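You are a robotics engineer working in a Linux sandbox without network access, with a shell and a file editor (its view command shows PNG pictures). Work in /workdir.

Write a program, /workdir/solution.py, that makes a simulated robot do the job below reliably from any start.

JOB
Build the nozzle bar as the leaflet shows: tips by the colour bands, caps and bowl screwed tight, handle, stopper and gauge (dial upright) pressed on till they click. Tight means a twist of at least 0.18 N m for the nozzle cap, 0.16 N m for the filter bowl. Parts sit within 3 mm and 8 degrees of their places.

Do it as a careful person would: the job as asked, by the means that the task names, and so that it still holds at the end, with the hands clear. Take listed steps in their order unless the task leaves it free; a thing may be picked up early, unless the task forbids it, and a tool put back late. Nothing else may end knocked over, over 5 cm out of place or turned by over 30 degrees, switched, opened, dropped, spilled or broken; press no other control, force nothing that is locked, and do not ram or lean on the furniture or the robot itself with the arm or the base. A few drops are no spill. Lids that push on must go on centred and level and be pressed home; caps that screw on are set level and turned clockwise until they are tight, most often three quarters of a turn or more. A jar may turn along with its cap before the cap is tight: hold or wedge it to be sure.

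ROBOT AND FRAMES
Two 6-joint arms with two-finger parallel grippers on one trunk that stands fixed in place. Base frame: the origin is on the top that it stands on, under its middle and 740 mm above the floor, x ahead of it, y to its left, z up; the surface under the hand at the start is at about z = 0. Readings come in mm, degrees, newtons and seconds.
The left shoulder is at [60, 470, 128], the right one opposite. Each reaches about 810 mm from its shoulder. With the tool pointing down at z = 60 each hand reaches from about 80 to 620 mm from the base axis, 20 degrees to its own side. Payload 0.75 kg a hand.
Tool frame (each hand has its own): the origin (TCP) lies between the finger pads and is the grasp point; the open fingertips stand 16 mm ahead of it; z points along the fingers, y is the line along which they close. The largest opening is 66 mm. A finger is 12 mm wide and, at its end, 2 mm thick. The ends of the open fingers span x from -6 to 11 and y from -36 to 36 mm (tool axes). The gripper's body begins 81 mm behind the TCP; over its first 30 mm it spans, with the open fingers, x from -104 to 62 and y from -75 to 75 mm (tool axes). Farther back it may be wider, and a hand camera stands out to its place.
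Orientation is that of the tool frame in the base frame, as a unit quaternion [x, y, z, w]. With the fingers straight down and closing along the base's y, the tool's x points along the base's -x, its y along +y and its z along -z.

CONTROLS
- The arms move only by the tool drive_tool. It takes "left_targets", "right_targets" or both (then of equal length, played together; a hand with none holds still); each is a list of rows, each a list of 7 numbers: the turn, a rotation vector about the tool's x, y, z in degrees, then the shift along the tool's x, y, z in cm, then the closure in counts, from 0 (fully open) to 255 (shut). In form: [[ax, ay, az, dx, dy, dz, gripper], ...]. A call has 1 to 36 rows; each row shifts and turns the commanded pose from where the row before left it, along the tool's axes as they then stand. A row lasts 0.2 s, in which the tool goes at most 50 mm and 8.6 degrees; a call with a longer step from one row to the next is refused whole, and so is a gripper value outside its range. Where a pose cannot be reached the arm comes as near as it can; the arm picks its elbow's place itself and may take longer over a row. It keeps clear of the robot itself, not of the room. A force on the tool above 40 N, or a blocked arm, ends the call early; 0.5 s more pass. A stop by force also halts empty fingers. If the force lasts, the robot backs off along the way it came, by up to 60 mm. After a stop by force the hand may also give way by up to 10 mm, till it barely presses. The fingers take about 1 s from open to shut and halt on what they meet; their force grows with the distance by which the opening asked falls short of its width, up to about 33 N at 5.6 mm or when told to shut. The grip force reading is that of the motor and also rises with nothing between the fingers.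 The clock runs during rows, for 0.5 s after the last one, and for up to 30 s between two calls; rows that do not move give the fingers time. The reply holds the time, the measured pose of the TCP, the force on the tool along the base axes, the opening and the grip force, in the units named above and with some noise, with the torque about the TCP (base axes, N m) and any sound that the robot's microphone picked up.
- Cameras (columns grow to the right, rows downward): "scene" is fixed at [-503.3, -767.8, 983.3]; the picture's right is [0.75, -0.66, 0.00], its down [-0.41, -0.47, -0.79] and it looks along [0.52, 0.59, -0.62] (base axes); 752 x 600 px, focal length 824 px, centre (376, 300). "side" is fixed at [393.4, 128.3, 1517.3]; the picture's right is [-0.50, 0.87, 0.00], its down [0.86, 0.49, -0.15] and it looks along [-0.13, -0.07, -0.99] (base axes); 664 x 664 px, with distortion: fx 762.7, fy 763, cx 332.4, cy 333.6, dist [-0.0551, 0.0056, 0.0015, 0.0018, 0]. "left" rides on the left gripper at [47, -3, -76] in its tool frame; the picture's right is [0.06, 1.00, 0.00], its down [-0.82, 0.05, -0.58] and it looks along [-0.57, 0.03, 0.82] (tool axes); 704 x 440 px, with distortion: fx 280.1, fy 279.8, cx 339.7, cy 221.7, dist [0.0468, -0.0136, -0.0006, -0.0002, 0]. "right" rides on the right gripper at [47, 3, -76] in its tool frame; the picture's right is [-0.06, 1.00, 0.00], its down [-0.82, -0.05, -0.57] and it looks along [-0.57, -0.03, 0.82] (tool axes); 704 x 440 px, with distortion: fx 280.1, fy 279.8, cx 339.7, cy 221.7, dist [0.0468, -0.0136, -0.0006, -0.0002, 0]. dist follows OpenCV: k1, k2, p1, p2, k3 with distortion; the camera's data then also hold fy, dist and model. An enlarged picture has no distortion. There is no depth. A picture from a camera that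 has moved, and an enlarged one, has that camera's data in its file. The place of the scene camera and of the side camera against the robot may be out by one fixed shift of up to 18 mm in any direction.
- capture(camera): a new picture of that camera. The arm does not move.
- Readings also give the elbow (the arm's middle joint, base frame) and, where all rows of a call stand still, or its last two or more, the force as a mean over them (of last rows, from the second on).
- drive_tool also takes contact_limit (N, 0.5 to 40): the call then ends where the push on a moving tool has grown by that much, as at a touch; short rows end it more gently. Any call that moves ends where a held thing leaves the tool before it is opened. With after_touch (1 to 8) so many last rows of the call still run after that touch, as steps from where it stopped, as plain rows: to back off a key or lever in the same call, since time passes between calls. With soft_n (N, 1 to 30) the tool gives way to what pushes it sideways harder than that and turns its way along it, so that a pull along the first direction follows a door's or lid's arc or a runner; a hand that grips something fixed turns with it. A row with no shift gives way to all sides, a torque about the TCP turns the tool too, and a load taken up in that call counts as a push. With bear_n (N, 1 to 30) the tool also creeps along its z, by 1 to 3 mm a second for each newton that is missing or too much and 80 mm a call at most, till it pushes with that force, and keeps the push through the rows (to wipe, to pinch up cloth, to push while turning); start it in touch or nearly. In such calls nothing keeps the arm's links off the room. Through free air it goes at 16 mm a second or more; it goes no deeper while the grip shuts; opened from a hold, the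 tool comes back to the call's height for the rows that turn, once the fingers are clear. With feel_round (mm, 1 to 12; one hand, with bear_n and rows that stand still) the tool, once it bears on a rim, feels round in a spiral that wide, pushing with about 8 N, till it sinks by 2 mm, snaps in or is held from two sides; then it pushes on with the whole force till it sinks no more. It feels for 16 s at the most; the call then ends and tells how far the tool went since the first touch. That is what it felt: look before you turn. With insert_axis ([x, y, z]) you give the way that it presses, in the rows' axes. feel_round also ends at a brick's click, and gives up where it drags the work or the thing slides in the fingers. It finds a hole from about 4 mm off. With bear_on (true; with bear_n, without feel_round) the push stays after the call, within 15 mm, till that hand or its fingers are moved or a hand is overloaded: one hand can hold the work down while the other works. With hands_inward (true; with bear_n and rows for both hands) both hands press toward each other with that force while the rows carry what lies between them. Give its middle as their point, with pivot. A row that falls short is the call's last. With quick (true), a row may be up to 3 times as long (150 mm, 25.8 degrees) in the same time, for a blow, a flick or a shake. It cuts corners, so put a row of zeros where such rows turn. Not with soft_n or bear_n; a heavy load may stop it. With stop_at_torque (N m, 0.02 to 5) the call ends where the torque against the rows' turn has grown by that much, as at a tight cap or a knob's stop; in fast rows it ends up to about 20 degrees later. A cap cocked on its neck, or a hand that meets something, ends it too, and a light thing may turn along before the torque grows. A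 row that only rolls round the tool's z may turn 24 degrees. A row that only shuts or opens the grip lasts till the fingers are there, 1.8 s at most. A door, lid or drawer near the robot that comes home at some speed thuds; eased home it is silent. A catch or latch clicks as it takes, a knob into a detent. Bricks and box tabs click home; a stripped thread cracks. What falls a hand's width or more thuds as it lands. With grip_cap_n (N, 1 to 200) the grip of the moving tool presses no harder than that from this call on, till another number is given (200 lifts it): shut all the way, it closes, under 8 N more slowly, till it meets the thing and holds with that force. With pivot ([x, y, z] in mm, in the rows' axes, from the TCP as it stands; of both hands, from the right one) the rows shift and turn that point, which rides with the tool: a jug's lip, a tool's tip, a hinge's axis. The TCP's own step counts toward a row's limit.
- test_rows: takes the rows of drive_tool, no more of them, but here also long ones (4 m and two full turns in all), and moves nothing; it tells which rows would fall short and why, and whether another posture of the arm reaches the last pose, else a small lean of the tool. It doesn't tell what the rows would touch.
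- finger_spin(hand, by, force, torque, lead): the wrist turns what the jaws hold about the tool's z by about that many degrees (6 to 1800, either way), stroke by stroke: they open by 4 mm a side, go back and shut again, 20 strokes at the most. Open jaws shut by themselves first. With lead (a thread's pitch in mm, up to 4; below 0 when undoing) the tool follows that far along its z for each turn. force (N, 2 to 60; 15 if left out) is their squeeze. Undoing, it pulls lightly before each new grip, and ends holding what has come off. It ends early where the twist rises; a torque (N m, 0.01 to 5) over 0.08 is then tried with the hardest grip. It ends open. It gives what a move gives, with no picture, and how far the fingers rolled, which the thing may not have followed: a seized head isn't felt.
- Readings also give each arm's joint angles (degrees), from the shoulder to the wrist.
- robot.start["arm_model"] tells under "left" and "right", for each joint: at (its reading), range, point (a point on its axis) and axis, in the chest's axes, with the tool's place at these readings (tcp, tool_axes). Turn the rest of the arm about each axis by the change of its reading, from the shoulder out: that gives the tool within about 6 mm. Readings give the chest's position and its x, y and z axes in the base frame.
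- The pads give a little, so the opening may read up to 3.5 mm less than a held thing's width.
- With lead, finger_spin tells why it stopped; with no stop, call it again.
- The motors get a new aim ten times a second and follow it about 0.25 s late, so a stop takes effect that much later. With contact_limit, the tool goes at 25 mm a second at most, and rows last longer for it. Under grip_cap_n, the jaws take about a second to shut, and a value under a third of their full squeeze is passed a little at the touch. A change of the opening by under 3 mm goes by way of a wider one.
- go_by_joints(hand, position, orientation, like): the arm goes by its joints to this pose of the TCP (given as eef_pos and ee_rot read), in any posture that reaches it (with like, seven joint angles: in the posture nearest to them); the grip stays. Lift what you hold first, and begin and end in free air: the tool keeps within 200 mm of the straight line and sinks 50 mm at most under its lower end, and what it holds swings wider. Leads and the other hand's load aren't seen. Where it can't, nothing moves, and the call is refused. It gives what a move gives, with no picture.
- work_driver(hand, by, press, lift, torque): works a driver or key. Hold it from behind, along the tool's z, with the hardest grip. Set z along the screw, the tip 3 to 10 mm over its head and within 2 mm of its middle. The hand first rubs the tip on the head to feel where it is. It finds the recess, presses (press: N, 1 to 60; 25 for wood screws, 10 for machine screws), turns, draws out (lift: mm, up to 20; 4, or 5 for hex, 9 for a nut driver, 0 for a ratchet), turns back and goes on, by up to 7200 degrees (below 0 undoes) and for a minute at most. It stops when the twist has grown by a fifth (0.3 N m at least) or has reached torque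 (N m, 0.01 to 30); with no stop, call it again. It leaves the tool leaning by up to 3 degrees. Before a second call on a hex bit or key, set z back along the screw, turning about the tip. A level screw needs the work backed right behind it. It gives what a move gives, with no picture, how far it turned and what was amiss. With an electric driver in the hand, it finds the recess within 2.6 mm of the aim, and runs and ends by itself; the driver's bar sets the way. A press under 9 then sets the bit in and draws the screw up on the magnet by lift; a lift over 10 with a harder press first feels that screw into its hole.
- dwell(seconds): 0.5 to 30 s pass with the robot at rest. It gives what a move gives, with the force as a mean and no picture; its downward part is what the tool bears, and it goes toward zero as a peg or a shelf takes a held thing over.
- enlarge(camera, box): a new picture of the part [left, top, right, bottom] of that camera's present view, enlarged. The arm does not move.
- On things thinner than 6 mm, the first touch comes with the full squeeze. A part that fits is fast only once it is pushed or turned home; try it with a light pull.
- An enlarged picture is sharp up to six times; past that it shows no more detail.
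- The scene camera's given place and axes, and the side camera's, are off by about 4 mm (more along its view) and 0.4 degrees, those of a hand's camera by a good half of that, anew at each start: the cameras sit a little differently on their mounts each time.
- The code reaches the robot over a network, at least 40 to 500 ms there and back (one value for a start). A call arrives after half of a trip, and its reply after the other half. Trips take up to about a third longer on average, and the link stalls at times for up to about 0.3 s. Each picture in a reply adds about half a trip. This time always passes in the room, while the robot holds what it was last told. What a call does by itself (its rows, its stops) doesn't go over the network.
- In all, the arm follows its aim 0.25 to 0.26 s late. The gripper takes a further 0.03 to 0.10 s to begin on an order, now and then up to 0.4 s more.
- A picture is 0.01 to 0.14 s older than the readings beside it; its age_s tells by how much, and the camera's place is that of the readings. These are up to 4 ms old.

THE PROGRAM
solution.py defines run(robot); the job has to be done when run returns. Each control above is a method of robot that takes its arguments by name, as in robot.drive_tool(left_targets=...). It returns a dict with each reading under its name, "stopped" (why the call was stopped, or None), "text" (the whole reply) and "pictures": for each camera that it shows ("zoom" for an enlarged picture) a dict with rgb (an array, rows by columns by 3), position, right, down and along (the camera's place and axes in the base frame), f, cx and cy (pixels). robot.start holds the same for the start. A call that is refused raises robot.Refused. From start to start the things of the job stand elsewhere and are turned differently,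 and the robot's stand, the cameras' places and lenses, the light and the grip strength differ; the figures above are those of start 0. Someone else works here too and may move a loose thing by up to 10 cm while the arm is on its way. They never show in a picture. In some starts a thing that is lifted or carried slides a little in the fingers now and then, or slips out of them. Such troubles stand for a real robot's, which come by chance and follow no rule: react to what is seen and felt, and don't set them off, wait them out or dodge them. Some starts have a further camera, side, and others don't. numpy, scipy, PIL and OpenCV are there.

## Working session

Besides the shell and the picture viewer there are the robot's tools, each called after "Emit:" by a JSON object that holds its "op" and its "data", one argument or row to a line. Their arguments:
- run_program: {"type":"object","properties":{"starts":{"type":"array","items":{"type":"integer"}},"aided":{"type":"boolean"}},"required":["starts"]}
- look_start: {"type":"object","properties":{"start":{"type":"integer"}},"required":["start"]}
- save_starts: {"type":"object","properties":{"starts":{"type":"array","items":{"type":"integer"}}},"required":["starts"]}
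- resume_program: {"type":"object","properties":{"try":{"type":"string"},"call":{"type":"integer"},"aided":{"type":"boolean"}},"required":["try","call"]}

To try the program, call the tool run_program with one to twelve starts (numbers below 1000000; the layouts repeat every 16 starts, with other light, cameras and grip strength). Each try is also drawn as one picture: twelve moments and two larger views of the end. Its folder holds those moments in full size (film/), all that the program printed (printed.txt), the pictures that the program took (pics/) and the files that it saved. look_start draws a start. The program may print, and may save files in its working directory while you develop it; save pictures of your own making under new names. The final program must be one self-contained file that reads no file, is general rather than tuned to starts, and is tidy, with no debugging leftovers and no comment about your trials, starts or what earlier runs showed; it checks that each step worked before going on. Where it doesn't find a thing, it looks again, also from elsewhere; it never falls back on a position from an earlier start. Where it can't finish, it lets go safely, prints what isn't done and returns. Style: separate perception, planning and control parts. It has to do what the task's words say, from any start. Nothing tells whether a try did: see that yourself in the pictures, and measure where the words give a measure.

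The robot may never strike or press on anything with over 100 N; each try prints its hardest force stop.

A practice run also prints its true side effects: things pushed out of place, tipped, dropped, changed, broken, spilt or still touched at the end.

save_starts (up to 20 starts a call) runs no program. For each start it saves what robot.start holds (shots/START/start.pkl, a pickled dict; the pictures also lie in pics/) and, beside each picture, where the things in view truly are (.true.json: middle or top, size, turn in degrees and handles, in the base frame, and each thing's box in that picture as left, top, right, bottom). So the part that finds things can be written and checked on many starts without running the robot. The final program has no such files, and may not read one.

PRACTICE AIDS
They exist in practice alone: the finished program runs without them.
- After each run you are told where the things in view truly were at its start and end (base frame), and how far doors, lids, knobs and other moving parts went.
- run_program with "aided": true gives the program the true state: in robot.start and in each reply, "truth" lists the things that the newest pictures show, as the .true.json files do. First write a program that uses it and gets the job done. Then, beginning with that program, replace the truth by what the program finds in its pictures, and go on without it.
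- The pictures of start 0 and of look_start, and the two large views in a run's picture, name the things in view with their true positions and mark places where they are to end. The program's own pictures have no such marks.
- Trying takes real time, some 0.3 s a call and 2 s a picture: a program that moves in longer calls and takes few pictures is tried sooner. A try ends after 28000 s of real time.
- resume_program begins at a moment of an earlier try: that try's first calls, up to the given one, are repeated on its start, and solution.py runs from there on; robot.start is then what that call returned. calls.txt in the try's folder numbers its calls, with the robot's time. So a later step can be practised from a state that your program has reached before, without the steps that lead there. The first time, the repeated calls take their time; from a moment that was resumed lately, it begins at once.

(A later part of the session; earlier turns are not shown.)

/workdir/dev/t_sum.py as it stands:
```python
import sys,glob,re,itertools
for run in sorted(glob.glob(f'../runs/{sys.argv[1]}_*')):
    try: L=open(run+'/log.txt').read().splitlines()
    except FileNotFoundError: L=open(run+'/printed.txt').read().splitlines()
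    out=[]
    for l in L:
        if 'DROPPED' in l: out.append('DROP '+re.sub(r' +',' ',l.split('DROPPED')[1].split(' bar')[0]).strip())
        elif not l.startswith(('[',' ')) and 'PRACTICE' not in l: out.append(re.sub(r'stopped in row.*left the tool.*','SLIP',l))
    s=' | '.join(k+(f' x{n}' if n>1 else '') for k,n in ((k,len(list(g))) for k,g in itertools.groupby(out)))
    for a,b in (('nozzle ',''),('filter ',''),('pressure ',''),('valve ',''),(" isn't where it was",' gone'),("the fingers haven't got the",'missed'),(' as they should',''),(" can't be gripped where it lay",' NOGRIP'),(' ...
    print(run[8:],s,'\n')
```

Emit:
{"op": "run_program", "data": {
  "starts": [161,174,166,171,160,162,165,167,168,169,173,175]
}}

```text
start 161: the program ran to its end; ended at 1567 s after 1028 calls; force stops 0; side effects: none; picture: runs/038_start161/film.png
truly, at the start (base frame, mm): strainer middle [129.0, 112.0, 16.0], turned 7.0 degrees; strainer middle [209.0, 145.0, 16.0], turned 136.0 degrees; strainer middle [369.0, 68.0, 16.0], turned 86.0 degrees; strainer middle [135.0, -316.0, 16.0], turned -153.0 degrees; blue nozzle tip middle [220.0, 249.0, 13.0], turned -84.0 degrees; blue nozzle tip middle [256.0, -114.0, 13.0], turned 144.0 degrees; yellow nozzle tip middle [341.0, 220.0, 13.0], turned -10.0 degrees; yellow nozzle tip middle [346.0, -39.0, 13.0], turned 173.0 degrees; filter screen middle [432.0, 523.0, 29.0], turned 138.0 degrees; nozzle cap middle [452.0, 350.0, 12.0], turned -76.0 degrees; nozzle cap middle [447.0, 444.0, 12.0], turned -46.0 degrees; nozzle cap middle [207.0, -201.0, 12.0], turned 132.0 degrees; nozzle cap middle [190.0, -316.0, 12.0], turned -12.0 degrees; filter bowl middle [601.0, 341.0, 30.0], turned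 -142.0 degrees; valve handle middle [342.0, -284.0, 8.0], turned -170.0 degrees; pressure gauge middle [203.0, 70.0, 20.0], turned 105.0 degrees
truly, at the end (base frame, mm): strainer middle [420.0, 10.0, 70.0], turned -47.0 degrees; strainer middle [420.0, 151.0, 70.0], turned -156.0 degrees; strainer middle [421.0, 79.0, 70.0], turned 87.0 degrees; strainer middle [420.0, -60.0, 70.0], turned -29.0 degrees; blue nozzle tip middle [421.0, 151.0, 92.0], turned -28.0 degrees; blue nozzle tip middle [420.0, -60.0, 92.0], turned 138.0 degrees; yellow nozzle tip middle [421.0, 80.0, 92.0], turned -17.0 degrees; yellow nozzle tip middle [420.0, 11.0, 92.0], turned 85.0 degrees; filter screen middle [420.0, 289.0, 85.0], turned 132.0 degrees; nozzle cap middle [420.0, 80.0, 80.0], turned 178.0 degrees; nozzle cap middle [420.0, 150.0, 80.0], turned 171.0 degrees; nozzle cap middle [420.0, 10.0, 80.0], turned -47.0 degrees; nozzle cap middle [420.0, -60.0, 80.0], turned -148.0 degrees; filter bowl middle [420.0, 290.0, 88.0], turned -156.0 degrees; valve handle middle [420.0, 215.0, 72.0], turned -91.0 degrees; pressure gauge middle [420.0, -130.0, 74.0], turned -90.0 degrees
17:17:52 real 1939 cpu 127 {'drive_tool': '771 1447s sim 1567', 'enlarge': '175 211s sim 0', 'capture': '81 129s sim 0', 'test_rows': '1 0s sim 0'} The nozzle bar is built.

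start 174: the program ran to its end; ended at 1393 s after 940 calls; force stops 0; side effects: none; picture: runs/038_start174/film.png
truly, at the start (base frame, mm): strainer middle [236.0, 384.0, 16.0], turned 110.0 degrees; strainer middle [322.0, 266.0, 16.0], turned -68.0 degrees; strainer middle [135.0, -372.0, 16.0], turned -59.0 degrees; strainer middle [338.0, -137.0, 16.0], turned -45.0 degrees; blue nozzle tip middle [50.0, 149.0, 13.0], turned 178.0 degrees; blue nozzle tip middle [68.0, -156.0, 13.0], turned 88.0 degrees; yellow nozzle tip middle [107.0, 116.0, 13.0], turned 51.0 degrees; yellow nozzle tip middle [70.0, -94.0, 13.0], turned -128.0 degrees; filter screen middle [6.0, 192.0, 29.0], turned 139.0 degrees; nozzle cap middle [158.0, 289.0, 12.0], turned 53.0 degrees; nozzle cap middle [92.0, 333.0, 12.0], turned -76.0 degrees; nozzle cap middle [-14.0, -263.0, 12.0], turned 168.0 degrees; nozzle cap middle [138.0, -309.0, 12.0], turned -27.0 degrees; filter bowl middle [374.0, 398.0, 30.0], turned 87.0 degrees; valve handle middle [209.0, -309.0, 8.0], turned 126.0 degrees; pressure gauge middle [218.0, -73.0, 15.0], turned 77.0 degrees
truly, at the end (base frame, mm): strainer middle [270.0, 100.0, 70.0], turned 134.0 degrees; strainer middle [270.0, 29.0, 70.0], turned -96.0 degrees; strainer middle [270.0, -109.0, 70.0], turned -115.0 degrees; strainer middle [270.0, -40.0, 70.0], turned -95.0 degrees; blue nozzle tip middle [270.0, 100.0, 92.0], turned -91.0 degrees; blue nozzle tip middle [271.0, -110.0, 92.0], turned 57.0 degrees; yellow nozzle tip middle [270.0, 30.0, 92.0], turned 52.0 degrees; yellow nozzle tip middle [270.0, -40.0, 92.0], turned 145.0 degrees; filter screen middle [271.0, 240.0, 85.0], turned -122.0 degrees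; nozzle cap middle [270.0, 100.0, 80.0], turned 24.0 degrees; nozzle cap middle [270.0, 30.0, 80.0], turned -47.0 degrees; nozzle cap middle [270.0, -40.0, 80.0], turned 154.0 degrees; nozzle cap middle [270.0, -110.0, 80.0], turned -122.0 degrees; filter bowl middle [270.0, 240.0, 88.0], turned 51.0 degrees; valve handle middle [270.0, 165.0, 72.0], turned -90.0 degrees; pressure gauge middle [270.0, -180.0, 74.0], turned -90.0 degrees
17:17:57 real 1782 cpu 125 {'drive_tool': '712 1332s sim 1392', 'enlarge': '168 206s sim 0', 'capture': '48 77s sim 0', 'test_rows': '12 11s sim 0'} strainer 4: the fingers haven't got the strainer as they should | strainer 4: the fingers haven't got the strainer as they should | The nozzle bar is built.

start 166: the program ran to its end; ended at 1340 s after 940 calls; force stops 0; side effects: none; picture: runs/038_start166/film.png
truly, at the start (base frame, mm): strainer middle [324.0, 277.0, 16.0], turned 109.0 degrees; strainer middle [560.0, 167.0, 16.0], turned 87.0 degrees; strainer middle [357.0, -162.0, 16.0], turned 179.0 degrees; strainer middle [232.0, -243.0, 16.0], turned 95.0 degrees; blue nozzle tip middle [196.0, 182.0, 13.0], turned 125.0 degrees; blue nozzle tip middle [222.0, -158.0, 13.0], turned 49.0 degrees; yellow nozzle tip middle [295.0, 105.0, 25.0], turned -90.0 degrees; yellow nozzle tip middle [238.0, -95.0, 13.0], turned -11.0 degrees; filter screen middle [422.0, 385.0, 29.0], turned 97.0 degrees; nozzle cap middle [498.0, 157.0, 12.0], turned 166.0 degrees; nozzle cap middle [494.0, 271.0, 12.0], turned 69.0 degrees; nozzle cap middle [264.0, -331.0, 12.0], turned -101.0 degrees; nozzle cap middle [173.0, -337.0, 12.0], turned 140.0 degrees; filter bowl middle [497.0, 352.0, 30.0], turned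 -100.0 degrees; valve handle middle [347.0, -408.0, 8.0], turned -116.0 degrees; pressure gauge middle [210.0, 60.0, 20.0], turned 10.0 degrees
truly, at the end (base frame, mm): strainer middle [419.0, 100.0, 70.0], turned 116.0 degrees; strainer middle [420.0, 30.0, 70.0], turned 65.0 degrees; strainer middle [419.0, -110.0, 70.0], turned 179.0 degrees; strainer middle [420.0, -40.0, 70.0], turned 62.0 degrees; blue nozzle tip middle [420.0, 100.0, 92.0], turned 174.0 degrees; blue nozzle tip middle [420.0, -110.0, 92.0], turned 29.0 degrees; yellow nozzle tip middle [420.0, 30.0, 92.0], turned -81.0 degrees; yellow nozzle tip middle [420.0, -40.0, 92.0], turned -56.0 degrees; filter screen middle [419.0, 240.0, 85.0], turned 106.0 degrees; nozzle cap middle [420.0, 30.0, 80.0], turned 128.0 degrees; nozzle cap middle [420.0, 100.0, 80.0], turned 46.0 degrees; nozzle cap middle [420.0, -110.0, 80.0], turned 121.0 degrees; nozzle cap middle [420.0, -40.0, 80.0], turned 63.0 degrees; filter bowl middle [420.0, 240.0, 88.0], turned -118.0 degrees; valve handle middle [420.0, 165.0, 72.0], turned -90.0 degrees; pressure gauge middle [420.0, -180.0, 74.0], turned -90.0 degrees
17:17:06 real 1768 cpu 105 {'drive_tool': '701 1301s sim 1340', 'enlarge': '173 220s sim 0', 'capture': '65 112s sim 0', 'test_rows': '1 1s sim 0'} The nozzle bar is built.

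start 171: the program ran to its end; ended at 1514 s after 961 calls; force stops 0; side effects: none; picture: runs/038_start171/film.png
truly, at the start (base frame, mm): strainer middle [165.0, 277.0, 16.0], turned -146.0 degrees; strainer middle [462.0, -157.0, 16.0], turned -76.0 degrees; strainer middle [155.0, -246.0, 16.0], turned -144.0 degrees; strainer middle [110.0, -113.0, 16.0], turned 20.0 degrees; blue nozzle tip middle [348.0, 132.0, 13.0], turned -72.0 degrees; blue nozzle tip middle [236.0, -186.0, 13.0], turned -67.0 degrees; yellow nozzle tip middle [248.0, 87.0, 8.0], turned -143.0 degrees; yellow nozzle tip middle [347.0, -120.0, 13.0], turned -137.0 degrees; filter screen middle [454.0, -49.0, 29.0], turned -5.0 degrees; nozzle cap middle [280.0, 258.0, 12.0], turned 147.0 degrees; nozzle cap middle [188.0, 341.0, 12.0], turned -142.0 degrees; nozzle cap middle [426.0, -358.0, 12.0], turned -178.0 degrees; nozzle cap middle [396.0, -477.0, 12.0], turned 13.0 degrees; filter bowl middle [404.0, 341.0, 30.0], turned -95.0 degrees; valve handle middle [617.0, -357.0, 8.0], turned 75.0 degrees; pressure gauge middle [229.0, -29.0, 20.0], turned 178.0 degrees
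truly, at the end (base frame, mm): strainer middle [419.0, 50.0, 70.0], turned 90.0 degrees; strainer middle [420.0, -160.0, 70.0], turned -75.0 degrees; strainer middle [421.0, -91.0, 70.0], turned 158.0 degrees; strainer middle [420.0, -20.0, 70.0], turned -15.0 degrees; blue nozzle tip middle [419.0, 50.0, 92.0], turned -27.0 degrees; blue nozzle tip middle [420.0, -160.0, 92.0], turned -86.0 degrees; yellow nozzle tip middle [420.0, -20.0, 92.0], turned 11.0 degrees; yellow nozzle tip middle [421.0, -91.0, 92.0], turned 172.0 degrees; filter screen middle [420.0, 189.0, 85.0], turned 97.0 degrees; nozzle cap middle [420.0, 50.0, 80.0], turned 113.0 degrees; nozzle cap middle [420.0, -20.0, 80.0], turned -93.0 degrees; nozzle cap middle [420.0, -160.0, 80.0], turned -139.0 degrees; nozzle cap middle [420.0, -90.0, 80.0], turned 135.0 degrees; filter bowl middle [420.0, 190.0, 88.0], turned -112.0 degrees; valve handle middle [420.0, 115.0, 72.0], turned 90.0 degrees; pressure gauge middle [420.0, -230.0, 74.0], turned -90.0 degrees
17:15:41 real 2042 cpu 124 {'drive_tool': '732 1545s sim 1514', 'enlarge': '176 245s sim 0', 'capture': '51 86s sim 0', 'test_rows': '2 2s sim 0'} The nozzle bar is built.

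start 160: the program ran to its end; ended at 1406 s after 918 calls; force stops 0; side effects: none; picture: runs/038_start160/film.png
truly, at the start (base frame, mm): strainer middle [107.0, 161.0, 16.0], turned 35.0 degrees; strainer middle [453.0, 75.0, 16.0], turned 58.0 degrees; strainer middle [138.0, 17.0, 16.0], turned 44.0 degrees; strainer middle [268.0, -390.0, 16.0], turned 162.0 degrees; blue nozzle tip middle [310.0, 233.0, 13.0], turned 104.0 degrees; blue nozzle tip middle [298.0, -90.0, 13.0], turned -14.0 degrees; yellow nozzle tip middle [318.0, 185.0, 13.0], turned 144.0 degrees; yellow nozzle tip middle [185.0, 16.0, 13.0], turned -104.0 degrees; filter screen middle [446.0, 262.0, 29.0], turned -154.0 degrees; nozzle cap middle [219.0, 457.0, 12.0], turned -47.0 degrees; nozzle cap middle [313.0, 363.0, 12.0], turned -161.0 degrees; nozzle cap middle [297.0, -269.0, 12.0], turned 55.0 degrees; nozzle cap middle [147.0, -261.0, 12.0], turned -154.0 degrees; filter bowl middle [405.0, 519.0, 30.0], turned -80.0 degrees; valve handle middle [415.0, -152.0, 8.0], turned 41.0 degrees; pressure gauge middle [323.0, 50.0, 20.0], turned -85.0 degrees
truly, at the end (base frame, mm): strainer middle [370.0, 199.0, 70.0], turned 118.0 degrees; strainer middle [370.0, 129.0, 70.0], turned 58.0 degrees; strainer middle [370.0, 60.0, 70.0], turned 67.0 degrees; strainer middle [369.0, -11.0, 70.0], turned 150.0 degrees; blue nozzle tip middle [370.0, 200.0, 92.0], turned 150.0 degrees; blue nozzle tip middle [369.0, -11.0, 92.0], turned -50.0 degrees; yellow nozzle tip middle [370.0, 129.0, 92.0], turned 130.0 degrees; yellow nozzle tip middle [370.0, 60.0, 92.0], turned -84.0 degrees; filter screen middle [369.0, 340.0, 85.0], turned -133.0 degrees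; nozzle cap middle [370.0, 130.0, 80.0], turned -62.0 degrees; nozzle cap middle [370.0, 200.0, 80.0], turned -147.0 degrees; nozzle cap middle [370.0, -10.0, 80.0], turned 24.0 degrees; nozzle cap middle [370.0, 60.0, 80.0], turned 167.0 degrees; filter bowl middle [370.0, 340.0, 88.0], turned -170.0 degrees; valve handle middle [370.0, 265.0, 72.0], turned 90.0 degrees; pressure gauge middle [370.0, -80.0, 74.0], turned -90.0 degrees
17:15:40 real 1918 cpu 108 {'drive_tool': '697 1453s sim 1406', 'enlarge': '170 238s sim 0', 'capture': '48 84s sim 0', 'test_rows': '3 2s sim 0'} valve handle: the valve handle isn't where it was | The nozzle bar is built.

start 162: the program ran to its end; ended at 2580 s after 1215 calls; force stops 0; side effects: none; picture: runs/038_start162/film.png
truly, at the start (base frame, mm): strainer middle [127.0, 296.0, 16.0], turned -30.0 degrees; strainer middle [513.0, 374.0, 16.0], turned 2.0 degrees; strainer middle [214.0, 88.0, 16.0], turned 142.0 degrees; strainer middle [357.0, -131.0, 16.0], turned -150.0 degrees; blue nozzle tip middle [357.0, 135.0, 13.0], turned 48.0 degrees; blue nozzle tip middle [208.0, -208.0, 13.0], turned -91.0 degrees; yellow nozzle tip middle [251.0, 44.0, 13.0], turned -132.0 degrees; yellow nozzle tip middle [217.0, -142.0, 13.0], turned -96.0 degrees; filter screen middle [350.0, -1.0, 29.0], turned -43.0 degrees; nozzle cap middle [189.0, 255.0, 12.0], turned -101.0 degrees; nozzle cap middle [328.0, 399.0, 12.0], turned 133.0 degrees; nozzle cap middle [217.0, -258.0, 12.0], turned 2.0 degrees; nozzle cap middle [140.0, -325.0, 12.0], turned -43.0 degrees; filter bowl middle [374.0, 294.0, 30.0], turned 72.0 degrees; valve handle middle [504.0, -331.0, 8.0], turned -148.0 degrees; pressure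 gauge middle [295.0, -45.0, 26.0], turned -90.0 degrees
truly, at the end (base frame, mm): strainer middle [420.0, -20.0, 70.0], turned -13.0 degrees; strainer middle [420.0, 50.0, 70.0], turned -6.0 degrees; strainer middle [420.0, -90.0, 70.0], turned 69.0 degrees; strainer middle [420.0, -160.0, 70.0], turned 176.0 degrees; blue nozzle tip middle [420.0, 50.0, 92.0], turned 71.0 degrees; blue nozzle tip middle [420.0, -160.0, 92.0], turned -142.0 degrees; yellow nozzle tip middle [420.0, -20.0, 92.0], turned -119.0 degrees; yellow nozzle tip middle [420.0, -91.0, 92.0], turned -130.0 degrees; filter screen middle [421.0, 189.0, 85.0], turned -8.0 degrees; nozzle cap middle [420.0, -20.0, 80.0], turned 22.0 degrees; nozzle cap middle [420.0, 50.0, 80.0], turned 55.0 degrees; nozzle cap middle [420.0, -90.0, 80.0], turned -170.0 degrees; nozzle cap middle [420.0, -160.0, 80.0], turned -81.0 degrees; filter bowl middle [420.0, 190.0, 88.0], turned 64.0 degrees; valve handle middle [420.0, 115.0, 72.0], turned -90.0 degrees; pressure gauge middle [420.0, -230.0, 74.0], turned -91.0 degrees
17:15:37 real 3271 cpu 486 {'drive_tool': '936 2292s sim 2580', 'enlarge': '194 291s sim 0', 'capture': '83 147s sim 0', 'test_rows': '2 3s sim 0'} strainer 3: the fingers haven't got the strainer as they should | blue tip 4: stopped in row 9 (right hand): the held thing left the tool; the commanded pose is now the measured one | blue tip 4: the fingers haven't got the blue tip as they should | blue tip 4: the fingers haven't got the blue tip as they should | blue tip 4: the fingers haven't got the blue tip as they should | blue tip 4: the fingers haven't got the blue tip as they should | blue tip 4: the fingers haven't got the blue tip as they should | blue tip 4: the fingers haven't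 got the blue tip as they should | blue tip 4: the fingers haven't got the blue tip as they should | pressure gauge: the pressure gauge has slipped from the fingers | The nozzle bar is built.

start 165: the program ran to its end; ended at 1276 s after 905 calls; force stops 0; side effects: none; picture: runs/038_start165/film.png
truly, at the start (base frame, mm): strainer middle [154.0, 159.0, 16.0], turned 98.0 degrees; strainer middle [327.0, 316.0, 16.0], turned -120.0 degrees; strainer middle [186.0, -163.0, 16.0], turned 49.0 degrees; strainer middle [410.0, 10.0, 16.0], turned -6.0 degrees; blue nozzle tip middle [201.0, 180.0, 13.0], turned 101.0 degrees; blue nozzle tip middle [286.0, -148.0, 13.0], turned -12.0 degrees; yellow nozzle tip middle [203.0, 90.0, 13.0], turned -61.0 degrees; yellow nozzle tip middle [179.0, -120.0, 13.0], turned -126.0 degrees; filter screen middle [418.0, 105.0, 29.0], turned 166.0 degrees; nozzle cap middle [67.0, 254.0, 12.0], turned -31.0 degrees; nozzle cap middle [197.0, 357.0, 12.0], turned -28.0 degrees; nozzle cap middle [113.0, -183.0, 12.0], turned -66.0 degrees; nozzle cap middle [389.0, -443.0, 12.0], turned -144.0 degrees; filter bowl middle [475.0, 425.0, 30.0], turned -1.0 degrees; valve handle middle [367.0, -323.0, 8.0], turned 127.0 degrees; pressure gauge middle [245.0, 5.0, 26.0], turned -90.0 degrees
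truly, at the end (base frame, mm): strainer middle [370.0, 29.0, 70.0], turned 118.0 degrees; strainer middle [370.0, 100.0, 70.0], turned -149.0 degrees; strainer middle [370.0, -110.0, 70.0], turned 43.0 degrees; strainer middle [370.0, -40.0, 70.0], turned -2.0 degrees; blue nozzle tip middle [370.0, 100.0, 92.0], turned 113.0 degrees; blue nozzle tip middle [370.0, -110.0, 92.0], turned -20.0 degrees; yellow nozzle tip middle [370.0, 30.0, 92.0], turned -68.0 degrees; yellow nozzle tip middle [369.0, -41.0, 92.0], turned 170.0 degrees; filter screen middle [370.0, 240.0, 85.0], turned 173.0 degrees; nozzle cap middle [370.0, 30.0, 80.0], turned -28.0 degrees; nozzle cap middle [370.0, 100.0, 80.0], turned -7.0 degrees; nozzle cap middle [370.0, -40.0, 80.0], turned -150.0 degrees; nozzle cap middle [370.0, -110.0, 80.0], turned -175.0 degrees; filter bowl middle [370.0, 240.0, 88.0], turned -31.0 degrees; valve handle middle [370.0, 165.0, 72.0], turned -90.0 degrees; pressure gauge middle [370.0, -180.0, 74.0], turned -91.0 degrees
17:16:58 real 1682 cpu 99 {'drive_tool': '695 1281s sim 1276', 'enlarge': '165 213s sim 0', 'capture': '43 65s sim 0', 'test_rows': '2 1s sim 0'} The nozzle bar is built.

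start 167: the program ran to its end; ended at 1340 s after 939 calls; force stops 0; side effects: none; picture: runs/038_start167/film.png
truly, at the start (base frame, mm): strainer middle [162.0, 319.0, 16.0], turned 11.0 degrees; strainer middle [307.0, 129.0, 16.0], turned -140.0 degrees; strainer middle [325.0, 65.0, 16.0], turned 140.0 degrees; strainer middle [434.0, 220.0, 16.0], turned -175.0 degrees; blue nozzle tip middle [165.0, 253.0, 13.0], turned 67.0 degrees; blue nozzle tip middle [245.0, -35.0, 25.0], turned -90.0 degrees; yellow nozzle tip middle [152.0, 208.0, 13.0], turned -180.0 degrees; yellow nozzle tip middle [165.0, -6.0, 13.0], turned -65.0 degrees; filter screen middle [205.0, 448.0, 29.0], turned 65.0 degrees; nozzle cap middle [290.0, 434.0, 12.0], turned -172.0 degrees; nozzle cap middle [386.0, 531.0, 12.0], turned 127.0 degrees; nozzle cap middle [176.0, -202.0, 12.0], turned -46.0 degrees; nozzle cap middle [318.0, -348.0, 12.0], turned 133.0 degrees; filter bowl middle [318.0, 361.0, 30.0], turned 30.0 degrees; valve handle middle [454.0, -287.0, 8.0], turned 167.0 degrees; pressure gauge middle [132.0, 125.0, 20.0], turned 88.0 degrees
truly, at the end (base frame, mm): strainer middle [370.0, 130.0, 70.0], turned 64.0 degrees; strainer middle [370.0, 60.0, 70.0], turned -141.0 degrees; strainer middle [369.0, -10.0, 70.0], turned 145.0 degrees; strainer middle [369.0, 200.0, 70.0], turned -139.0 degrees; blue nozzle tip middle [370.0, 200.0, 92.0], turned 87.0 degrees; blue nozzle tip middle [370.0, -9.0, 92.0], turned -149.0 degrees; yellow nozzle tip middle [370.0, 129.0, 92.0], turned -159.0 degrees; yellow nozzle tip middle [370.0, 60.0, 92.0], turned -43.0 degrees; filter screen middle [370.0, 341.0, 85.0], turned 67.0 degrees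; nozzle cap middle [370.0, 130.0, 80.0], turned 70.0 degrees; nozzle cap middle [370.0, 200.0, 80.0], turned 101.0 degrees; nozzle cap middle [370.0, 60.0, 80.0], turned -67.0 degrees; nozzle cap middle [370.0, -10.0, 80.0], turned 53.0 degrees; filter bowl middle [370.0, 340.0, 88.0], turned 35.0 degrees; valve handle middle [370.0, 265.0, 72.0], turned -90.0 degrees; pressure gauge middle [370.0, -80.0, 74.0], turned -90.0 degrees
17:17:00 real 1747 cpu 102 {'drive_tool': '715 1313s sim 1340', 'enlarge': '169 226s sim 0', 'capture': '53 80s sim 0', 'test_rows': '2 1s sim 0'} The nozzle bar is built.

start 168: the program ran to its end; ended at 1490 s after 834 calls; force stops 0; side effects: none; picture: runs/038_start168/film.png
truly, at the start (base frame, mm): strainer middle [120.0, 56.0, 16.0], turned -167.0 degrees; strainer middle [409.0, -101.0, 16.0], turned -76.0 degrees; strainer middle [214.0, 5.0, 16.0], turned -14.0 degrees; strainer middle [206.0, -388.0, 16.0], turned 107.0 degrees; blue nozzle tip middle [172.0, 201.0, 13.0], turned -22.0 degrees; blue nozzle tip middle [169.0, -145.0, 13.0], turned 101.0 degrees; yellow nozzle tip middle [293.0, 158.0, 13.0], turned -11.0 degrees; yellow nozzle tip middle [311.0, -91.0, 13.0], turned -59.0 degrees; filter screen middle [448.0, 292.0, 29.0], turned -90.0 degrees; nozzle cap middle [336.0, 294.0, 12.0], turned 9.0 degrees; nozzle cap middle [231.0, 395.0, 12.0], turned -179.0 degrees; nozzle cap middle [477.0, -344.0, 12.0], turned 6.0 degrees; nozzle cap middle [326.0, -282.0, 12.0], turned 116.0 degrees; filter bowl middle [615.0, 320.0, 30.0], turned -54.0 degrees; valve handle middle [389.0, -403.0, 8.0], turned -106.0 degrees; pressure gauge middle [443.0, 59.0, 20.0], turned 45.0 degrees
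truly, at the end (base frame, mm): strainer middle [370.0, 99.0, 70.0], turned -90.0 degrees; strainer middle [370.0, -40.0, 70.0], turned -65.0 degrees; strainer middle [369.0, 30.0, 70.0], turned 19.0 degrees; strainer middle [370.0, -111.0, 70.0], turned 78.0 degrees; blue nozzle tip middle [370.0, 100.0, 92.0], turned 38.0 degrees; blue nozzle tip middle [370.0, -110.0, 92.0], turned 77.0 degrees; yellow nozzle tip middle [370.0, 29.0, 92.0], turned 2.0 degrees; yellow nozzle tip middle [370.0, -40.0, 92.0], turned -108.0 degrees; filter screen middle [370.0, 240.0, 85.0], turned -73.0 degrees; nozzle cap middle [370.0, 100.0, 80.0], turned 6.0 degrees; nozzle cap middle [370.0, 30.0, 80.0], turned 91.0 degrees; nozzle cap middle [370.0, -40.0, 80.0], turned -3.0 degrees; nozzle cap middle [370.0, -110.0, 80.0], turned -4.0 degrees; filter bowl middle [370.0, 240.0, 88.0], turned -60.0 degrees; valve handle middle [370.0, 165.0, 72.0], turned -91.0 degrees; pressure gauge middle [370.0, -180.0, 74.0], turned -89.0 degrees
17:15:39 real 1897 cpu 93 {'drive_tool': '635 1436s sim 1490', 'enlarge': '156 254s sim 0', 'capture': '40 80s sim 0', 'test_rows': '3 3s sim 0'} The nozzle bar is built.

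start 169: the program ran to its end; ended at 1429 s after 929 calls; force stops 0; side effects: none; picture: runs/038_start169/film.png
truly, at the start (base frame, mm): strainer middle [308.0, 232.0, 16.0], turned 56.0 degrees; strainer middle [249.0, 422.0, 16.0], turned -112.0 degrees; strainer middle [123.0, -13.0, 16.0], turned 161.0 degrees; strainer middle [172.0, 11.0, 16.0], turned -101.0 degrees; blue nozzle tip middle [192.0, 234.0, 13.0], turned 73.0 degrees; blue nozzle tip middle [311.0, -57.0, 13.0], turned -25.0 degrees; yellow nozzle tip middle [245.0, 205.0, 25.0], turned -90.0 degrees; yellow nozzle tip middle [280.0, -8.0, 13.0], turned -123.0 degrees; filter screen middle [204.0, 510.0, 29.0], turned -174.0 degrees; nozzle cap middle [135.0, 344.0, 12.0], turned 21.0 degrees; nozzle cap middle [195.0, 429.0, 12.0], turned -12.0 degrees; nozzle cap middle [294.0, -227.0, 12.0], turned -50.0 degrees; nozzle cap middle [174.0, -198.0, 12.0], turned 82.0 degrees; filter bowl middle [460.0, 456.0, 30.0], turned -69.0 degrees; valve handle middle [431.0, -249.0, 8.0], turned 149.0 degrees; pressure gauge middle [205.0, 104.0, 15.0], turned -132.0 degrees
truly, at the end (base frame, mm): strainer middle [371.0, 131.0, 70.0], turned 62.0 degrees; strainer middle [371.0, 200.0, 70.0], turned -91.0 degrees; strainer middle [370.0, -10.0, 70.0], turned 62.0 degrees; strainer middle [370.0, 60.0, 70.0], turned -77.0 degrees; blue nozzle tip middle [371.0, 200.0, 92.0], turned 138.0 degrees; blue nozzle tip middle [370.0, -10.0, 92.0], turned -79.0 degrees; yellow nozzle tip middle [370.0, 130.0, 92.0], turned -81.0 degrees; yellow nozzle tip middle [369.0, 60.0, 92.0], turned -84.0 degrees; filter screen middle [370.0, 339.0, 85.0], turned 163.0 degrees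; nozzle cap middle [370.0, 130.0, 80.0], turned 62.0 degrees; nozzle cap middle [370.0, 200.0, 80.0], turned -6.0 degrees; nozzle cap middle [370.0, -10.0, 80.0], turned -69.0 degrees; nozzle cap middle [370.0, 60.0, 80.0], turned 59.0 degrees; filter bowl middle [370.0, 340.0, 88.0], turned -90.0 degrees; valve handle middle [370.0, 265.0, 72.0], turned -90.0 degrees; pressure gauge middle [370.0, -80.0, 74.0], turned -91.0 degrees
17:17:58 real 1806 cpu 104 {'drive_tool': '703 1351s sim 1429', 'enlarge': '168 222s sim 0', 'capture': '53 95s sim 0', 'test_rows': '5 3s sim 0'} The nozzle bar is built.

start 173: the program ran to its end; ended at 1446 s after 934 calls; force stops 0; side effects: none; picture: runs/038_start173/film.png
truly, at the start (base frame, mm): strainer middle [267.0, 152.0, 16.0], turned 179.0 degrees; strainer middle [214.0, 405.0, 16.0], turned 87.0 degrees; strainer middle [141.0, -360.0, 16.0], turned 146.0 degrees; strainer middle [294.0, 89.0, 16.0], turned 146.0 degrees; blue nozzle tip middle [231.0, 226.0, 13.0], turned 165.0 degrees; blue nozzle tip middle [133.0, -137.0, 13.0], turned -107.0 degrees; yellow nozzle tip middle [138.0, 162.0, 8.0], turned -41.0 degrees; yellow nozzle tip middle [245.0, -33.0, 13.0], turned -55.0 degrees; filter screen middle [379.0, 421.0, 29.0], turned 25.0 degrees; nozzle cap middle [186.0, 335.0, 12.0], turned -122.0 degrees; nozzle cap middle [383.0, 303.0, 12.0], turned -93.0 degrees; nozzle cap middle [187.0, -256.0, 12.0], turned 88.0 degrees; nozzle cap middle [55.0, -262.0, 12.0], turned -87.0 degrees; filter bowl middle [507.0, 320.0, 30.0], turned -101.0 degrees; valve handle middle [299.0, -376.0, 8.0], turned 15.0 degrees; pressure gauge middle [125.0, 75.0, 20.0], turned -156.0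 degrees
truly, at the end (base frame, mm): strainer middle [320.0, 80.0, 70.0], turned -164.0 degrees; strainer middle [319.0, 150.0, 70.0], turned 94.0 degrees; strainer middle [320.0, -59.0, 70.0], turned 87.0 degrees; strainer middle [319.0, 10.0, 70.0], turned 150.0 degrees; blue nozzle tip middle [320.0, 149.0, 92.0], turned 167.0 degrees; blue nozzle tip middle [320.0, -59.0, 92.0], turned -173.0 degrees; yellow nozzle tip middle [320.0, 80.0, 92.0], turned -44.0 degrees; yellow nozzle tip middle [319.0, 11.0, 92.0], turned -49.0 degrees; filter screen middle [320.0, 290.0, 85.0], turned 30.0 degrees; nozzle cap middle [320.0, 80.0, 80.0], turned -178.0 degrees; nozzle cap middle [320.0, 150.0, 80.0], turned -103.0 degrees; nozzle cap middle [320.0, -60.0, 80.0], turned 10.0 degrees; nozzle cap middle [320.0, 10.0, 80.0], turned 167.0 degrees; filter bowl middle [320.0, 290.0, 88.0], turned -117.0 degrees; valve handle middle [320.0, 215.0, 72.0], turned 90.0 degrees; pressure gauge middle [320.0, -130.0, 74.0], turned -90.0 degrees
17:17:05 real 1821 cpu 111 {'drive_tool': '710 1367s sim 1446', 'enlarge': '166 221s sim 0', 'capture': '53 91s sim 0', 'test_rows': '5 3s sim 0'} strainer 3: the fingers haven't got the strainer as they should | The nozzle bar is built.

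start 175: the program ran to its end; ended at 1546 s after 923 calls; force stops 0; side effects: none; picture: runs/038_start175/film.png
truly, at the start (base frame, mm): strainer middle [327.0, 101.0, 16.0], turned -167.0 degrees; strainer middle [424.0, 158.0, 16.0], turned -12.0 degrees; strainer middle [455.0, -141.0, 16.0], turned 83.0 degrees; strainer middle [518.0, -272.0, 16.0], turned 58.0 degrees; blue nozzle tip middle [299.0, 142.0, 13.0], turned 94.0 degrees; blue nozzle tip middle [318.0, -151.0, 13.0], turned 129.0 degrees; yellow nozzle tip middle [165.0, 115.0, 13.0], turned 64.0 degrees; yellow nozzle tip middle [295.0, -82.0, 13.0], turned 93.0 degrees; filter screen middle [266.0, 505.0, 29.0], turned -156.0 degrees; nozzle cap middle [148.0, 245.0, 12.0], turned 62.0 degrees; nozzle cap middle [75.0, 231.0, 12.0], turned 135.0 degrees; nozzle cap middle [129.0, -206.0, 12.0], turned -113.0 degrees; nozzle cap middle [24.0, -288.0, 12.0], turned 39.0 degrees; filter bowl middle [416.0, 357.0, 30.0], turned 49.0 degrees; valve handle middle [354.0, -421.0, 8.0], turned -73.0 degrees; pressure gauge middle [114.0, -7.0, 20.0], turned 73.0 degrees
truly, at the end (base frame, mm): strainer middle [370.0, 29.0, 70.0], turned -153.0 degrees; strainer middle [370.0, 100.0, 70.0], turned 19.0 degrees; strainer middle [370.0, -40.0, 70.0], turned 71.0 degrees; strainer middle [370.0, -110.0, 70.0], turned 81.0 degrees; blue nozzle tip middle [370.0, 100.0, 92.0], turned 140.0 degrees; blue nozzle tip middle [370.0, -109.0, 92.0], turned 127.0 degrees; yellow nozzle tip middle [370.0, 29.0, 92.0], turned 98.0 degrees; yellow nozzle tip middle [370.0, -40.0, 92.0], turned 57.0 degrees; filter screen middle [370.0, 241.0, 85.0], turned -173.0 degrees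; nozzle cap middle [370.0, 100.0, 80.0], turned 109.0 degrees; nozzle cap middle [370.0, 30.0, 80.0], turned 136.0 degrees; nozzle cap middle [370.0, -40.0, 80.0], turned 107.0 degrees; nozzle cap middle [370.0, -110.0, 80.0], turned -89.0 degrees; filter bowl middle [370.0, 240.0, 88.0], turned 30.0 degrees; valve handle middle [370.0, 165.0, 72.0], turned -90.0 degrees; pressure gauge middle [370.0, -180.0, 74.0], turned -90.0 degrees
17:17:58 real 1870 cpu 113 {'drive_tool': '690 1390s sim 1546', 'enlarge': '153 214s sim 0', 'capture': '78 126s sim 0', 'test_rows': '2 2s sim 0'} The nozzle bar is built.
```

```bash
cd /workdir; python3 dev/t_sum.py 038 | cut -c1-200 | head -70; grep -n -E "ADVANCE blue tip 4|close_in blue|reach_down|grip F|choose_grasp|examine|shove|set_down|SAID" runs/038_start162/log.txt | awk -F: '$1>700' | cut -c1-190 | head -120
```

```text
702:[366 738] SAID drive_tool: right hand out of reach, approached as far as the arm can: row 1 (row 1: the arm would meet the robot's body; short by 4.0 mm and 0.0 degrees)
704:[367 739] SAID drive_tool: right hand out of reach, approached as far as the arm can: row 1 (row 1: the arm would meet the robot's body; short by 4.0 mm and 0.0 degrees)
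706:[368 740] SAID drive_tool: right hand out of reach, approached as far as the arm can: row 1 (row 1: the arm would meet the robot's body; short by 3.0 mm and 0.0 degrees)
709:[369 742] SAID drive_tool: right hand out of reach, approached as far as the arm can: row 2 (row 2: the arm would meet the robot's body; short by 6.0 mm and 0.0 degrees)
710:[369 742]    BEHIND ['reach_down', 'close_in'] [ 35.   15.5 -38.4] F [0.3 0.5 2.6] 
711:[370 743] SAID drive_tool: right hand out of reach, approached as far as the arm can: row 1 (row 1: the arm would meet the robot's body; short by 3.0 mm and 0.0 degrees)
712:[370 743]    BEHIND ['reach_down', 'close_in'] [ 35.   15.6 -38.4] F [-0.4  0.5  0.9] 
713:[370 743]   reach_down False miss [ 35.1  15.5 -38.3] F [-0.4  0.5  0.9] 
720:[375 754] ==== ADVANCE blue tip 4 try 5
723:[375 754]   choose_grasp G(right lean52 w13 o28 c18.5) (18.6s)
727:[379 777]   examine 225 blue tip@[ 129.7 -227.4   11.6] t105.1 y21.3 moved [-0.1  0.3  0.8] 
728:[379 777]   choose_grasp G(right lean60 w13 o28 c21.2) (18.4s)
732:[383 810]   examine 228 blue tip@[ 129.2 -224.3   11.3] t104.7 y36.1 moved [-0.5  3.  -0.2] 
733:[383 810]   choose_grasp G(right lean60 w13 o28 c20.6) (16.3s)
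735:[383 810]  close_in blue tip@[ 129.2 -224.3   11.3] t104.7 y36.1 G(right lean60 w13 o28 c20.6)
736:[385 830] SAID drive_tool: right hand out of reach, approached as far as the arm can: row 1 (row 1: the arm would meet the robot's body; short by 12.0 mm and 1.0 degrees)
739:[387 833] SAID drive_tool: right hand out of reach, approached as far as the arm can: row 2 (row 2: the arm would meet the robot's body; short by 6.0 mm and 0.0 degrees)
741:[388 834] SAID drive_tool: right hand out of reach, approached as far as the arm can: row 1 (row 1: the arm would meet the robot's body; short by 3.0 mm and 0.0 degrees)
743:[389 835] SAID drive_tool: right hand out of reach, approached as far as the arm can: row 2 (row 2: the arm would meet the robot's body; short by 6.0 mm and 0.0 degrees)
745:[390 836] SAID drive_tool: right hand out of reach, approached as far as the arm can: row 1 (row 1: the arm would meet the robot's body; short by 3.0 mm and 0.0 degrees)
747:[391 838] SAID drive_tool: right hand out of reach, approached as far as the arm can: row 2 (row 2: the arm would meet the robot's body; short by 5.0 mm and 0.0 degrees)
749:[392 839] SAID drive_tool: right hand out of reach, approached as far as the arm can: row 2 (row 2: the arm would meet the robot's body; short by 6.0 mm and 0.0 degrees)
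752:[393 840] SAID drive_tool: right hand out of reach, approached as far as the arm can: row 1 (row 1: the arm would meet the robot's body; short by 3.0 mm and 0.0 degrees)
753:[393 840]    BEHIND ['reach_down', 'close_in'] [ 26.5  15.  -35.3] F [-0.5 -0.4  0.8] 
754:[394 842] SAID drive_tool: right hand out of reach, approached as far as the arm can: row 2 (row 2: the arm would meet the robot's body; short by 5.0 mm and 0.0 degrees)
755:[394 842]    BEHIND ['reach_down', 'close_in'] [ 26.3  15.  -35.2] F [ 0.1 -1.   0.6] 
756:[394 842]   reach_down False miss [ 26.3  14.9 -35.4] F [ 0.1 -1.   0.6] 
763:[399 852] ==== ADVANCE blue tip 4 try 6
766:[399 852]   choose_grasp G(right lean52 w13 o28 c19.3) (19.1s)
770:[403 876]   examine 234 blue tip@[ 129.3 -226.3   11.5] t104.9 y25.2 moved [ 0.3 -0.1  1.2] 
771:[403 876]   choose_grasp G(right lean53 w13 o28 c19.2) (16.0s)
773:[404 900] SAID drive_tool: right hand out of reach, approached as far as the arm can: row 26 (row 26: the arm would meet the robot's body; short by 8.0 mm and 0.0 degrees)
778:[405 900]  close_in blue tip@[ 129.3 -226.3   11.5] t104.9 y25.2 G(right lean53 w13 o28 c19.2)
779:[407 904] SAID drive_tool: right hand out of reach, approached as far as the arm can: row 1 (row 1: the arm would meet the robot's body; short by 3.0 mm and 0.0 degrees)
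782:[409 906] SAID drive_tool: right hand out of reach, approached as far as the arm can: row 1 (row 1: the arm would meet the robot's body; short by 4.0 mm and 0.0 degrees)
784:[410 907] SAID drive_tool: right hand out of reach, approached as far as the arm can: row 1 (row 1: the arm would meet the robot's body; short by 4.0 mm and 0.0 degrees)
786:[411 908] SAID drive_tool: right hand out of reach, approached as far as the arm can: row 1 (row 1: the arm would meet the robot's body; short by 4.0 mm and 0.0 degrees)
788:[412 909] SAID drive_tool: right hand out of reach, approached as far as the arm can: row 1 (row 1: the arm would meet the robot's body; short by 3.0 mm and 0.0 degrees)
790:[413 910] SAID drive_tool: right hand out of reach, approached as far as the arm can: row 1 (row 1: the arm would meet the robot's body; short by 3.0 mm and 0.0 degrees)
792:[414 911] SAID drive_tool: right hand out of reach, approached as far as the arm can: row 1 (row 1: the arm would meet the robot's body; short by 3.0 mm and 0.0 degrees)
795:[415 913] SAID drive_tool: right hand out of reach, approached as far as the arm can: row 2 (row 2: the arm would meet the robot's body; short by 5.0 mm and 0.0 degrees)
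796:[415 913]    BEHIND ['reach_down', 'close_in'] [ 31.9  13.8 -38.3] F [0.3 0.9 0.4] 
797:[416 914] SAID drive_tool: right hand out of reach, approached as far as the arm can: row 2 (row 2: the arm would meet the robot's body; short by 5.0 mm and 0.0 degrees)
798:[416 914]    BEHIND ['reach_down', 'close_in'] [ 31.9  13.9 -38.3] F [-0.3 -0.1  0.1] 
799:[416 914]   reach_down False miss [ 32.   13.8 -38.2] F [-0.3 -0.1  0.1] 
806:[421 924] ==== ADVANCE blue tip 4 try 7
809:[421 924]   choose_grasp G(right lean52 w13 o28 c24.4) (20.2s)
813:[425 950]   examine 241 blue tip@[ 129.8 -227.2   11.4] t105.0 y29.9 moved [-0.   0.4  0.9] 
814:[425 950]   choose_grasp G(right lean60 w13 o28 c27.3) (21.2s)
818:[429 986]   examine 244 blue tip@[ 129.9 -225.5   11.2] t104.8 y36.3 moved [ 0.1  1.7 -0.1] 
819:[429 986]   choose_grasp G(right lean60 w13 o28 c26.7) (18.4s)
821:[429 986]  close_in blue tip@[ 129.9 -225.5   11.2] t104.8 y36.3 G(right lean60 w13 o28 c26.7)
822:[431 1008] SAID drive_tool: right hand out of reach, approached as far as the arm can: row 1 (row 1: the arm would meet the robot's body; short by 11.0 mm and 0.0 degrees)
825:[433 1010] SAID drive_tool: right hand out of reach, approached as far as the arm can: row 1 (row 1: the arm would meet the robot's body; short by 3.0 mm and 0.0 degrees)
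827:[434 1011] SAID drive_tool: right hand out of reach, approached as far as the arm can: row 1 (row 1: the arm would meet the robot's body; short by 3.0 mm and 0.0 degrees)
829:[435 1013] SAID drive_tool: right hand out of reach, approached as far as the arm can: row 1 (row 1: the arm would meet the robot's body; short by 3.0 mm and 0.0 degrees)
831:[436 1014] SAID drive_tool: right hand out of reach, approached as far as the arm can: row 1 (row 1: the arm would meet the robot's body; short by 3.0 mm and 0.0 degrees)
833:[437 1015] SAID drive_tool: right hand out of reach, approached as far as the arm can: row 1 (row 1: the arm would meet the robot's body; short by 3.0 mm and 0.0 degrees)
835:[438 1016] SAID drive_tool: right hand out of reach, approached as far as the arm can: row 1 (row 1: the arm would meet the robot's body; short by 3.0 mm and 0.0 degrees)
838:[439 1018] SAID drive_tool: right hand out of reach, approached as far as the arm can: row 2 (row 2: the arm would meet the robot's body; short by 5.0 mm and 0.0 degrees)
839:[439 1018]    BEHIND ['reach_down', 'close_in'] [ 29.3  15.5 -34.3] F [ 0.  -0.4  1.4] 
840:[440 1019] SAID drive_tool: right hand out of reach, approached as far as the arm can: row 1 (row 1: the arm would meet the robot's body; short by 3.0 mm and 0.0 degrees)
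841:[440 1019]    BEHIND ['reach_down', 'close_in'] [ 29.3  15.5 -34.3] F [ 0.2 -0.3  1.4] 
842:[440 1019]   reach_down False miss [ 29.3  15.5 -34.4] F [ 0.2 -0.3  1.4] 
849:[445 1029] ==== ADVANCE blue tip 4 try 8
852:[445 1029]   choose_grasp G(right lean52 w13 o28 c25.2) (19.7s)
856:[449 1054]   examine 250 blue tip@[ 129.1 -226.4   11.5] t104.9 y24.8 moved [ 0.3 -0.   1. ] 
857:[449 1054]   choose_grasp G(right lean53 w13 o28 c25.2) (17.5s)
859:[450 1080] SAID drive_tool: right hand out of reach, approached as far as the arm can: row 27 (row 27: the arm would meet the robot's body; short by 6.0 mm and 0.0 degrees)
864:[451 1080]  close_in blue tip@[ 129.1 -226.4   11.5] t104.9 y24.8 G(right lean53 w13 o28 c25.2)
865:[453 1083] SAID drive_tool: right hand out of reach, approached as far as the arm can: row 1 (row 1: the arm would meet the robot's body; short by 4.0 mm and 0.0 degrees)
868:[455 1085] SAID drive_tool: right hand out of reach, approached as far as the arm can: row 1 (row 1: the arm would meet the robot's body; short by 4.0 mm and 0.0 degrees)
870:[456 1086] SAID drive_tool: right hand out of reach, approached as far as the arm can: row 1 (row 1: the arm would meet the robot's body; short by 5.0 mm and 0.0 degrees)
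872:[457 1087] SAID drive_tool: right hand out of reach, approached as far as the arm can: row 1 (row 1: the arm would meet the robot's body; short by 4.0 mm and 0.0 degrees)
874:[458 1088] SAID drive_tool: right hand out of reach, approached as far as the arm can: row 1 (row 1: the arm would meet the robot's body; short by 4.0 mm and 0.0 degrees)
876:[459 1089] SAID drive_tool: right hand out of reach, approached as far as the arm can: row 1 (row 1: the arm would meet the robot's body; short by 5.0 mm and 0.0 degrees)
878:[460 1090] SAID drive_tool: right hand out of reach, approached as far as the arm can: row 1 (row 1: the arm would meet the robot's body; short by 4.0 mm and 0.0 degrees)
881:[461 1092] SAID drive_tool: right hand out of reach, approached as far as the arm can: row 2 (row 2: the arm would meet the robot's body; short by 5.0 mm and 0.0 degrees)
882:[461 1092]    BEHIND ['reach_down', 'close_in'] [ 34.2  17.9 -39.4] F [-0.3 -0.1  0.7] 
883:[462 1093] SAID drive_tool: right hand out of reach, approached as far as the arm can: row 2 (row 2: the arm would meet the robot's body; short by 5.0 mm and 0.0 degrees)
884:[462 1093]    BEHIND ['reach_down', 'close_in'] [ 34.1  17.9 -39.4] F [ 0.   0.  -0.1] 
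885:[462 1093]   reach_down False miss [ 34.2  17.9 -39.3] F [ 0.   0.  -0.1] 
892:[467 1104] ==== ADVANCE blue tip 4 try 9
895:[467 1104]   choose_grasp G(right lean52 w13 o28 c30.5) (24.5s)
899:[471 1133]   examine 257 blue tip@[ 129.8 -227.3   11.5] t105.1 y41.4 moved [-0.   0.4  0.9] 
900:[471 1133]   choose_grasp G(right lean60 w13 o28 c33.2) (23.7s)
904:[475 1172]   examine 260 blue tip@[ 130.  -225.5   10.9] t104.8 y30.3 moved [ 0.3  1.8 -0.6] 
905:[475 1172]   choose_grasp G(right lean99 w13 o28 c8.9) (20.0s)
909:[477 1198]  close_in blue tip@[ 130.  -225.5   10.9] t104.8 y30.3 G(right lean99 w13 o28 c8.9)
913:[482 1206]   reach_down True miss [-0.6 -0.3 -0.6] F [0.  0.6 1.4] 
914:[483 1208]   grip F [0.9 0.9 0.9] z 19.4 open 10.9    
915:[483 1208]   => close_in blue tip@[ 128.9 -227.1   11.2] t104.8 y30.4
920:[485 1210] set_down [180.5 -34.   11.8] t105.0 y36.1
929:[492 1242]  => set_down True
930:[492 1242] ==== ADVANCE blue tip 4 try 10
933:[492 1242]   choose_grasp G(right lean60 w13 o28 c8.6) (3.1s)
937:[496 1251]   examine 270 blue tip@[181.2 -31.6  10.6] t104.3 y33.2 moved [-0.1  0.1  0.3] 
938:[496 1251]   choose_grasp G(right lean59 w13 o28 c9.1) (3.1s)
940:[496 1251]  close_in blue tip@[181.2 -31.6  10.6] t104.3 y33.2 G(right lean59 w13 o28 c9.1)
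944:[507 1272]   reach_down True miss [-0.9  0.2  0.7] F [ 0.6 -5.4  9.3] 
945:[508 1274]   grip F [-0.1 -2.3  7.8] z 15.0 open 10.9    
946:[508 1274]   => close_in blue tip@[181.  -31.6  10.3] t104.3 y33.4
1027:[534 1318]   choose_grasp G(left lean2 w32 o47 c0.3) 
1032:[539 1330]   examine 314 nozzle cap@[334.9 417.8   0.5] t0.9 y0.0 moved [ 0.3 -0.1  0.1] 
1033:[539 1330]   choose_grasp G(left lean3 w32 o47 c0.5) 
1039:[544 1342]   reach_down True miss [-0.4 -0.5  1.2] F [-0.6 -0.5  0.4] 
1040:[545 1344]   grip F [0.1 0.1 7.5] z 21.2 open 30.2    
1176:[620 1450]   reach_down True miss [ 0.3 -1.1 -1.1] F [ 4.1 -4.2 -1. ] 
1177:[621 1452]   grip F [ 4.1 -5.4  0.5] z 92.2 open 30.0    
1194:[640 1510] SAID drive_tool: stopped in row 8 (left hand): the torque grew by the amount asked; the commanded pose is now the measured one
1205:[647 1521]   choose_grasp G(left lean18 w32 o47 c2.3) 
1209:[650 1526]   examine 359 nozzle cap@[194.8 277.4  -0.6] t0.8 y-0.0 moved [ 0.  -0.2  0.2] 
1210:[650 1526]   choose_grasp G(left lean17 w32 o47 c2.3) 
1216:[654 1536]   reach_down True miss [-0.5  0.2  0.4] F [ 0.2 -0.7  0.5] 
1217:[655 1538]   grip F [-0.6 -0.8  3.6] z 20.4 open 30.2    
1359:[725 1645]   reach_down True miss [0.2 0.5 1.2] F [3.2 5.  0. ] 
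1360:[726 1647]   grip F [ 0.1 -1.6 -0.1] z 91.1 open 30.0    
1383:[761 1733] SAID drive_tool: stopped in row 4 (right hand): the torque grew by the amount asked; the commanded pose is now the measured one
1394:[778 1758]   choose_grasp G(right lean0 w32 o47 c0.0) 
1398:[781 1763]   examine 411 nozzle cap@[ 221.9 -237.9    0.9] t0.2 y-0.0 moved [0.2 0.1 0.5] 
```

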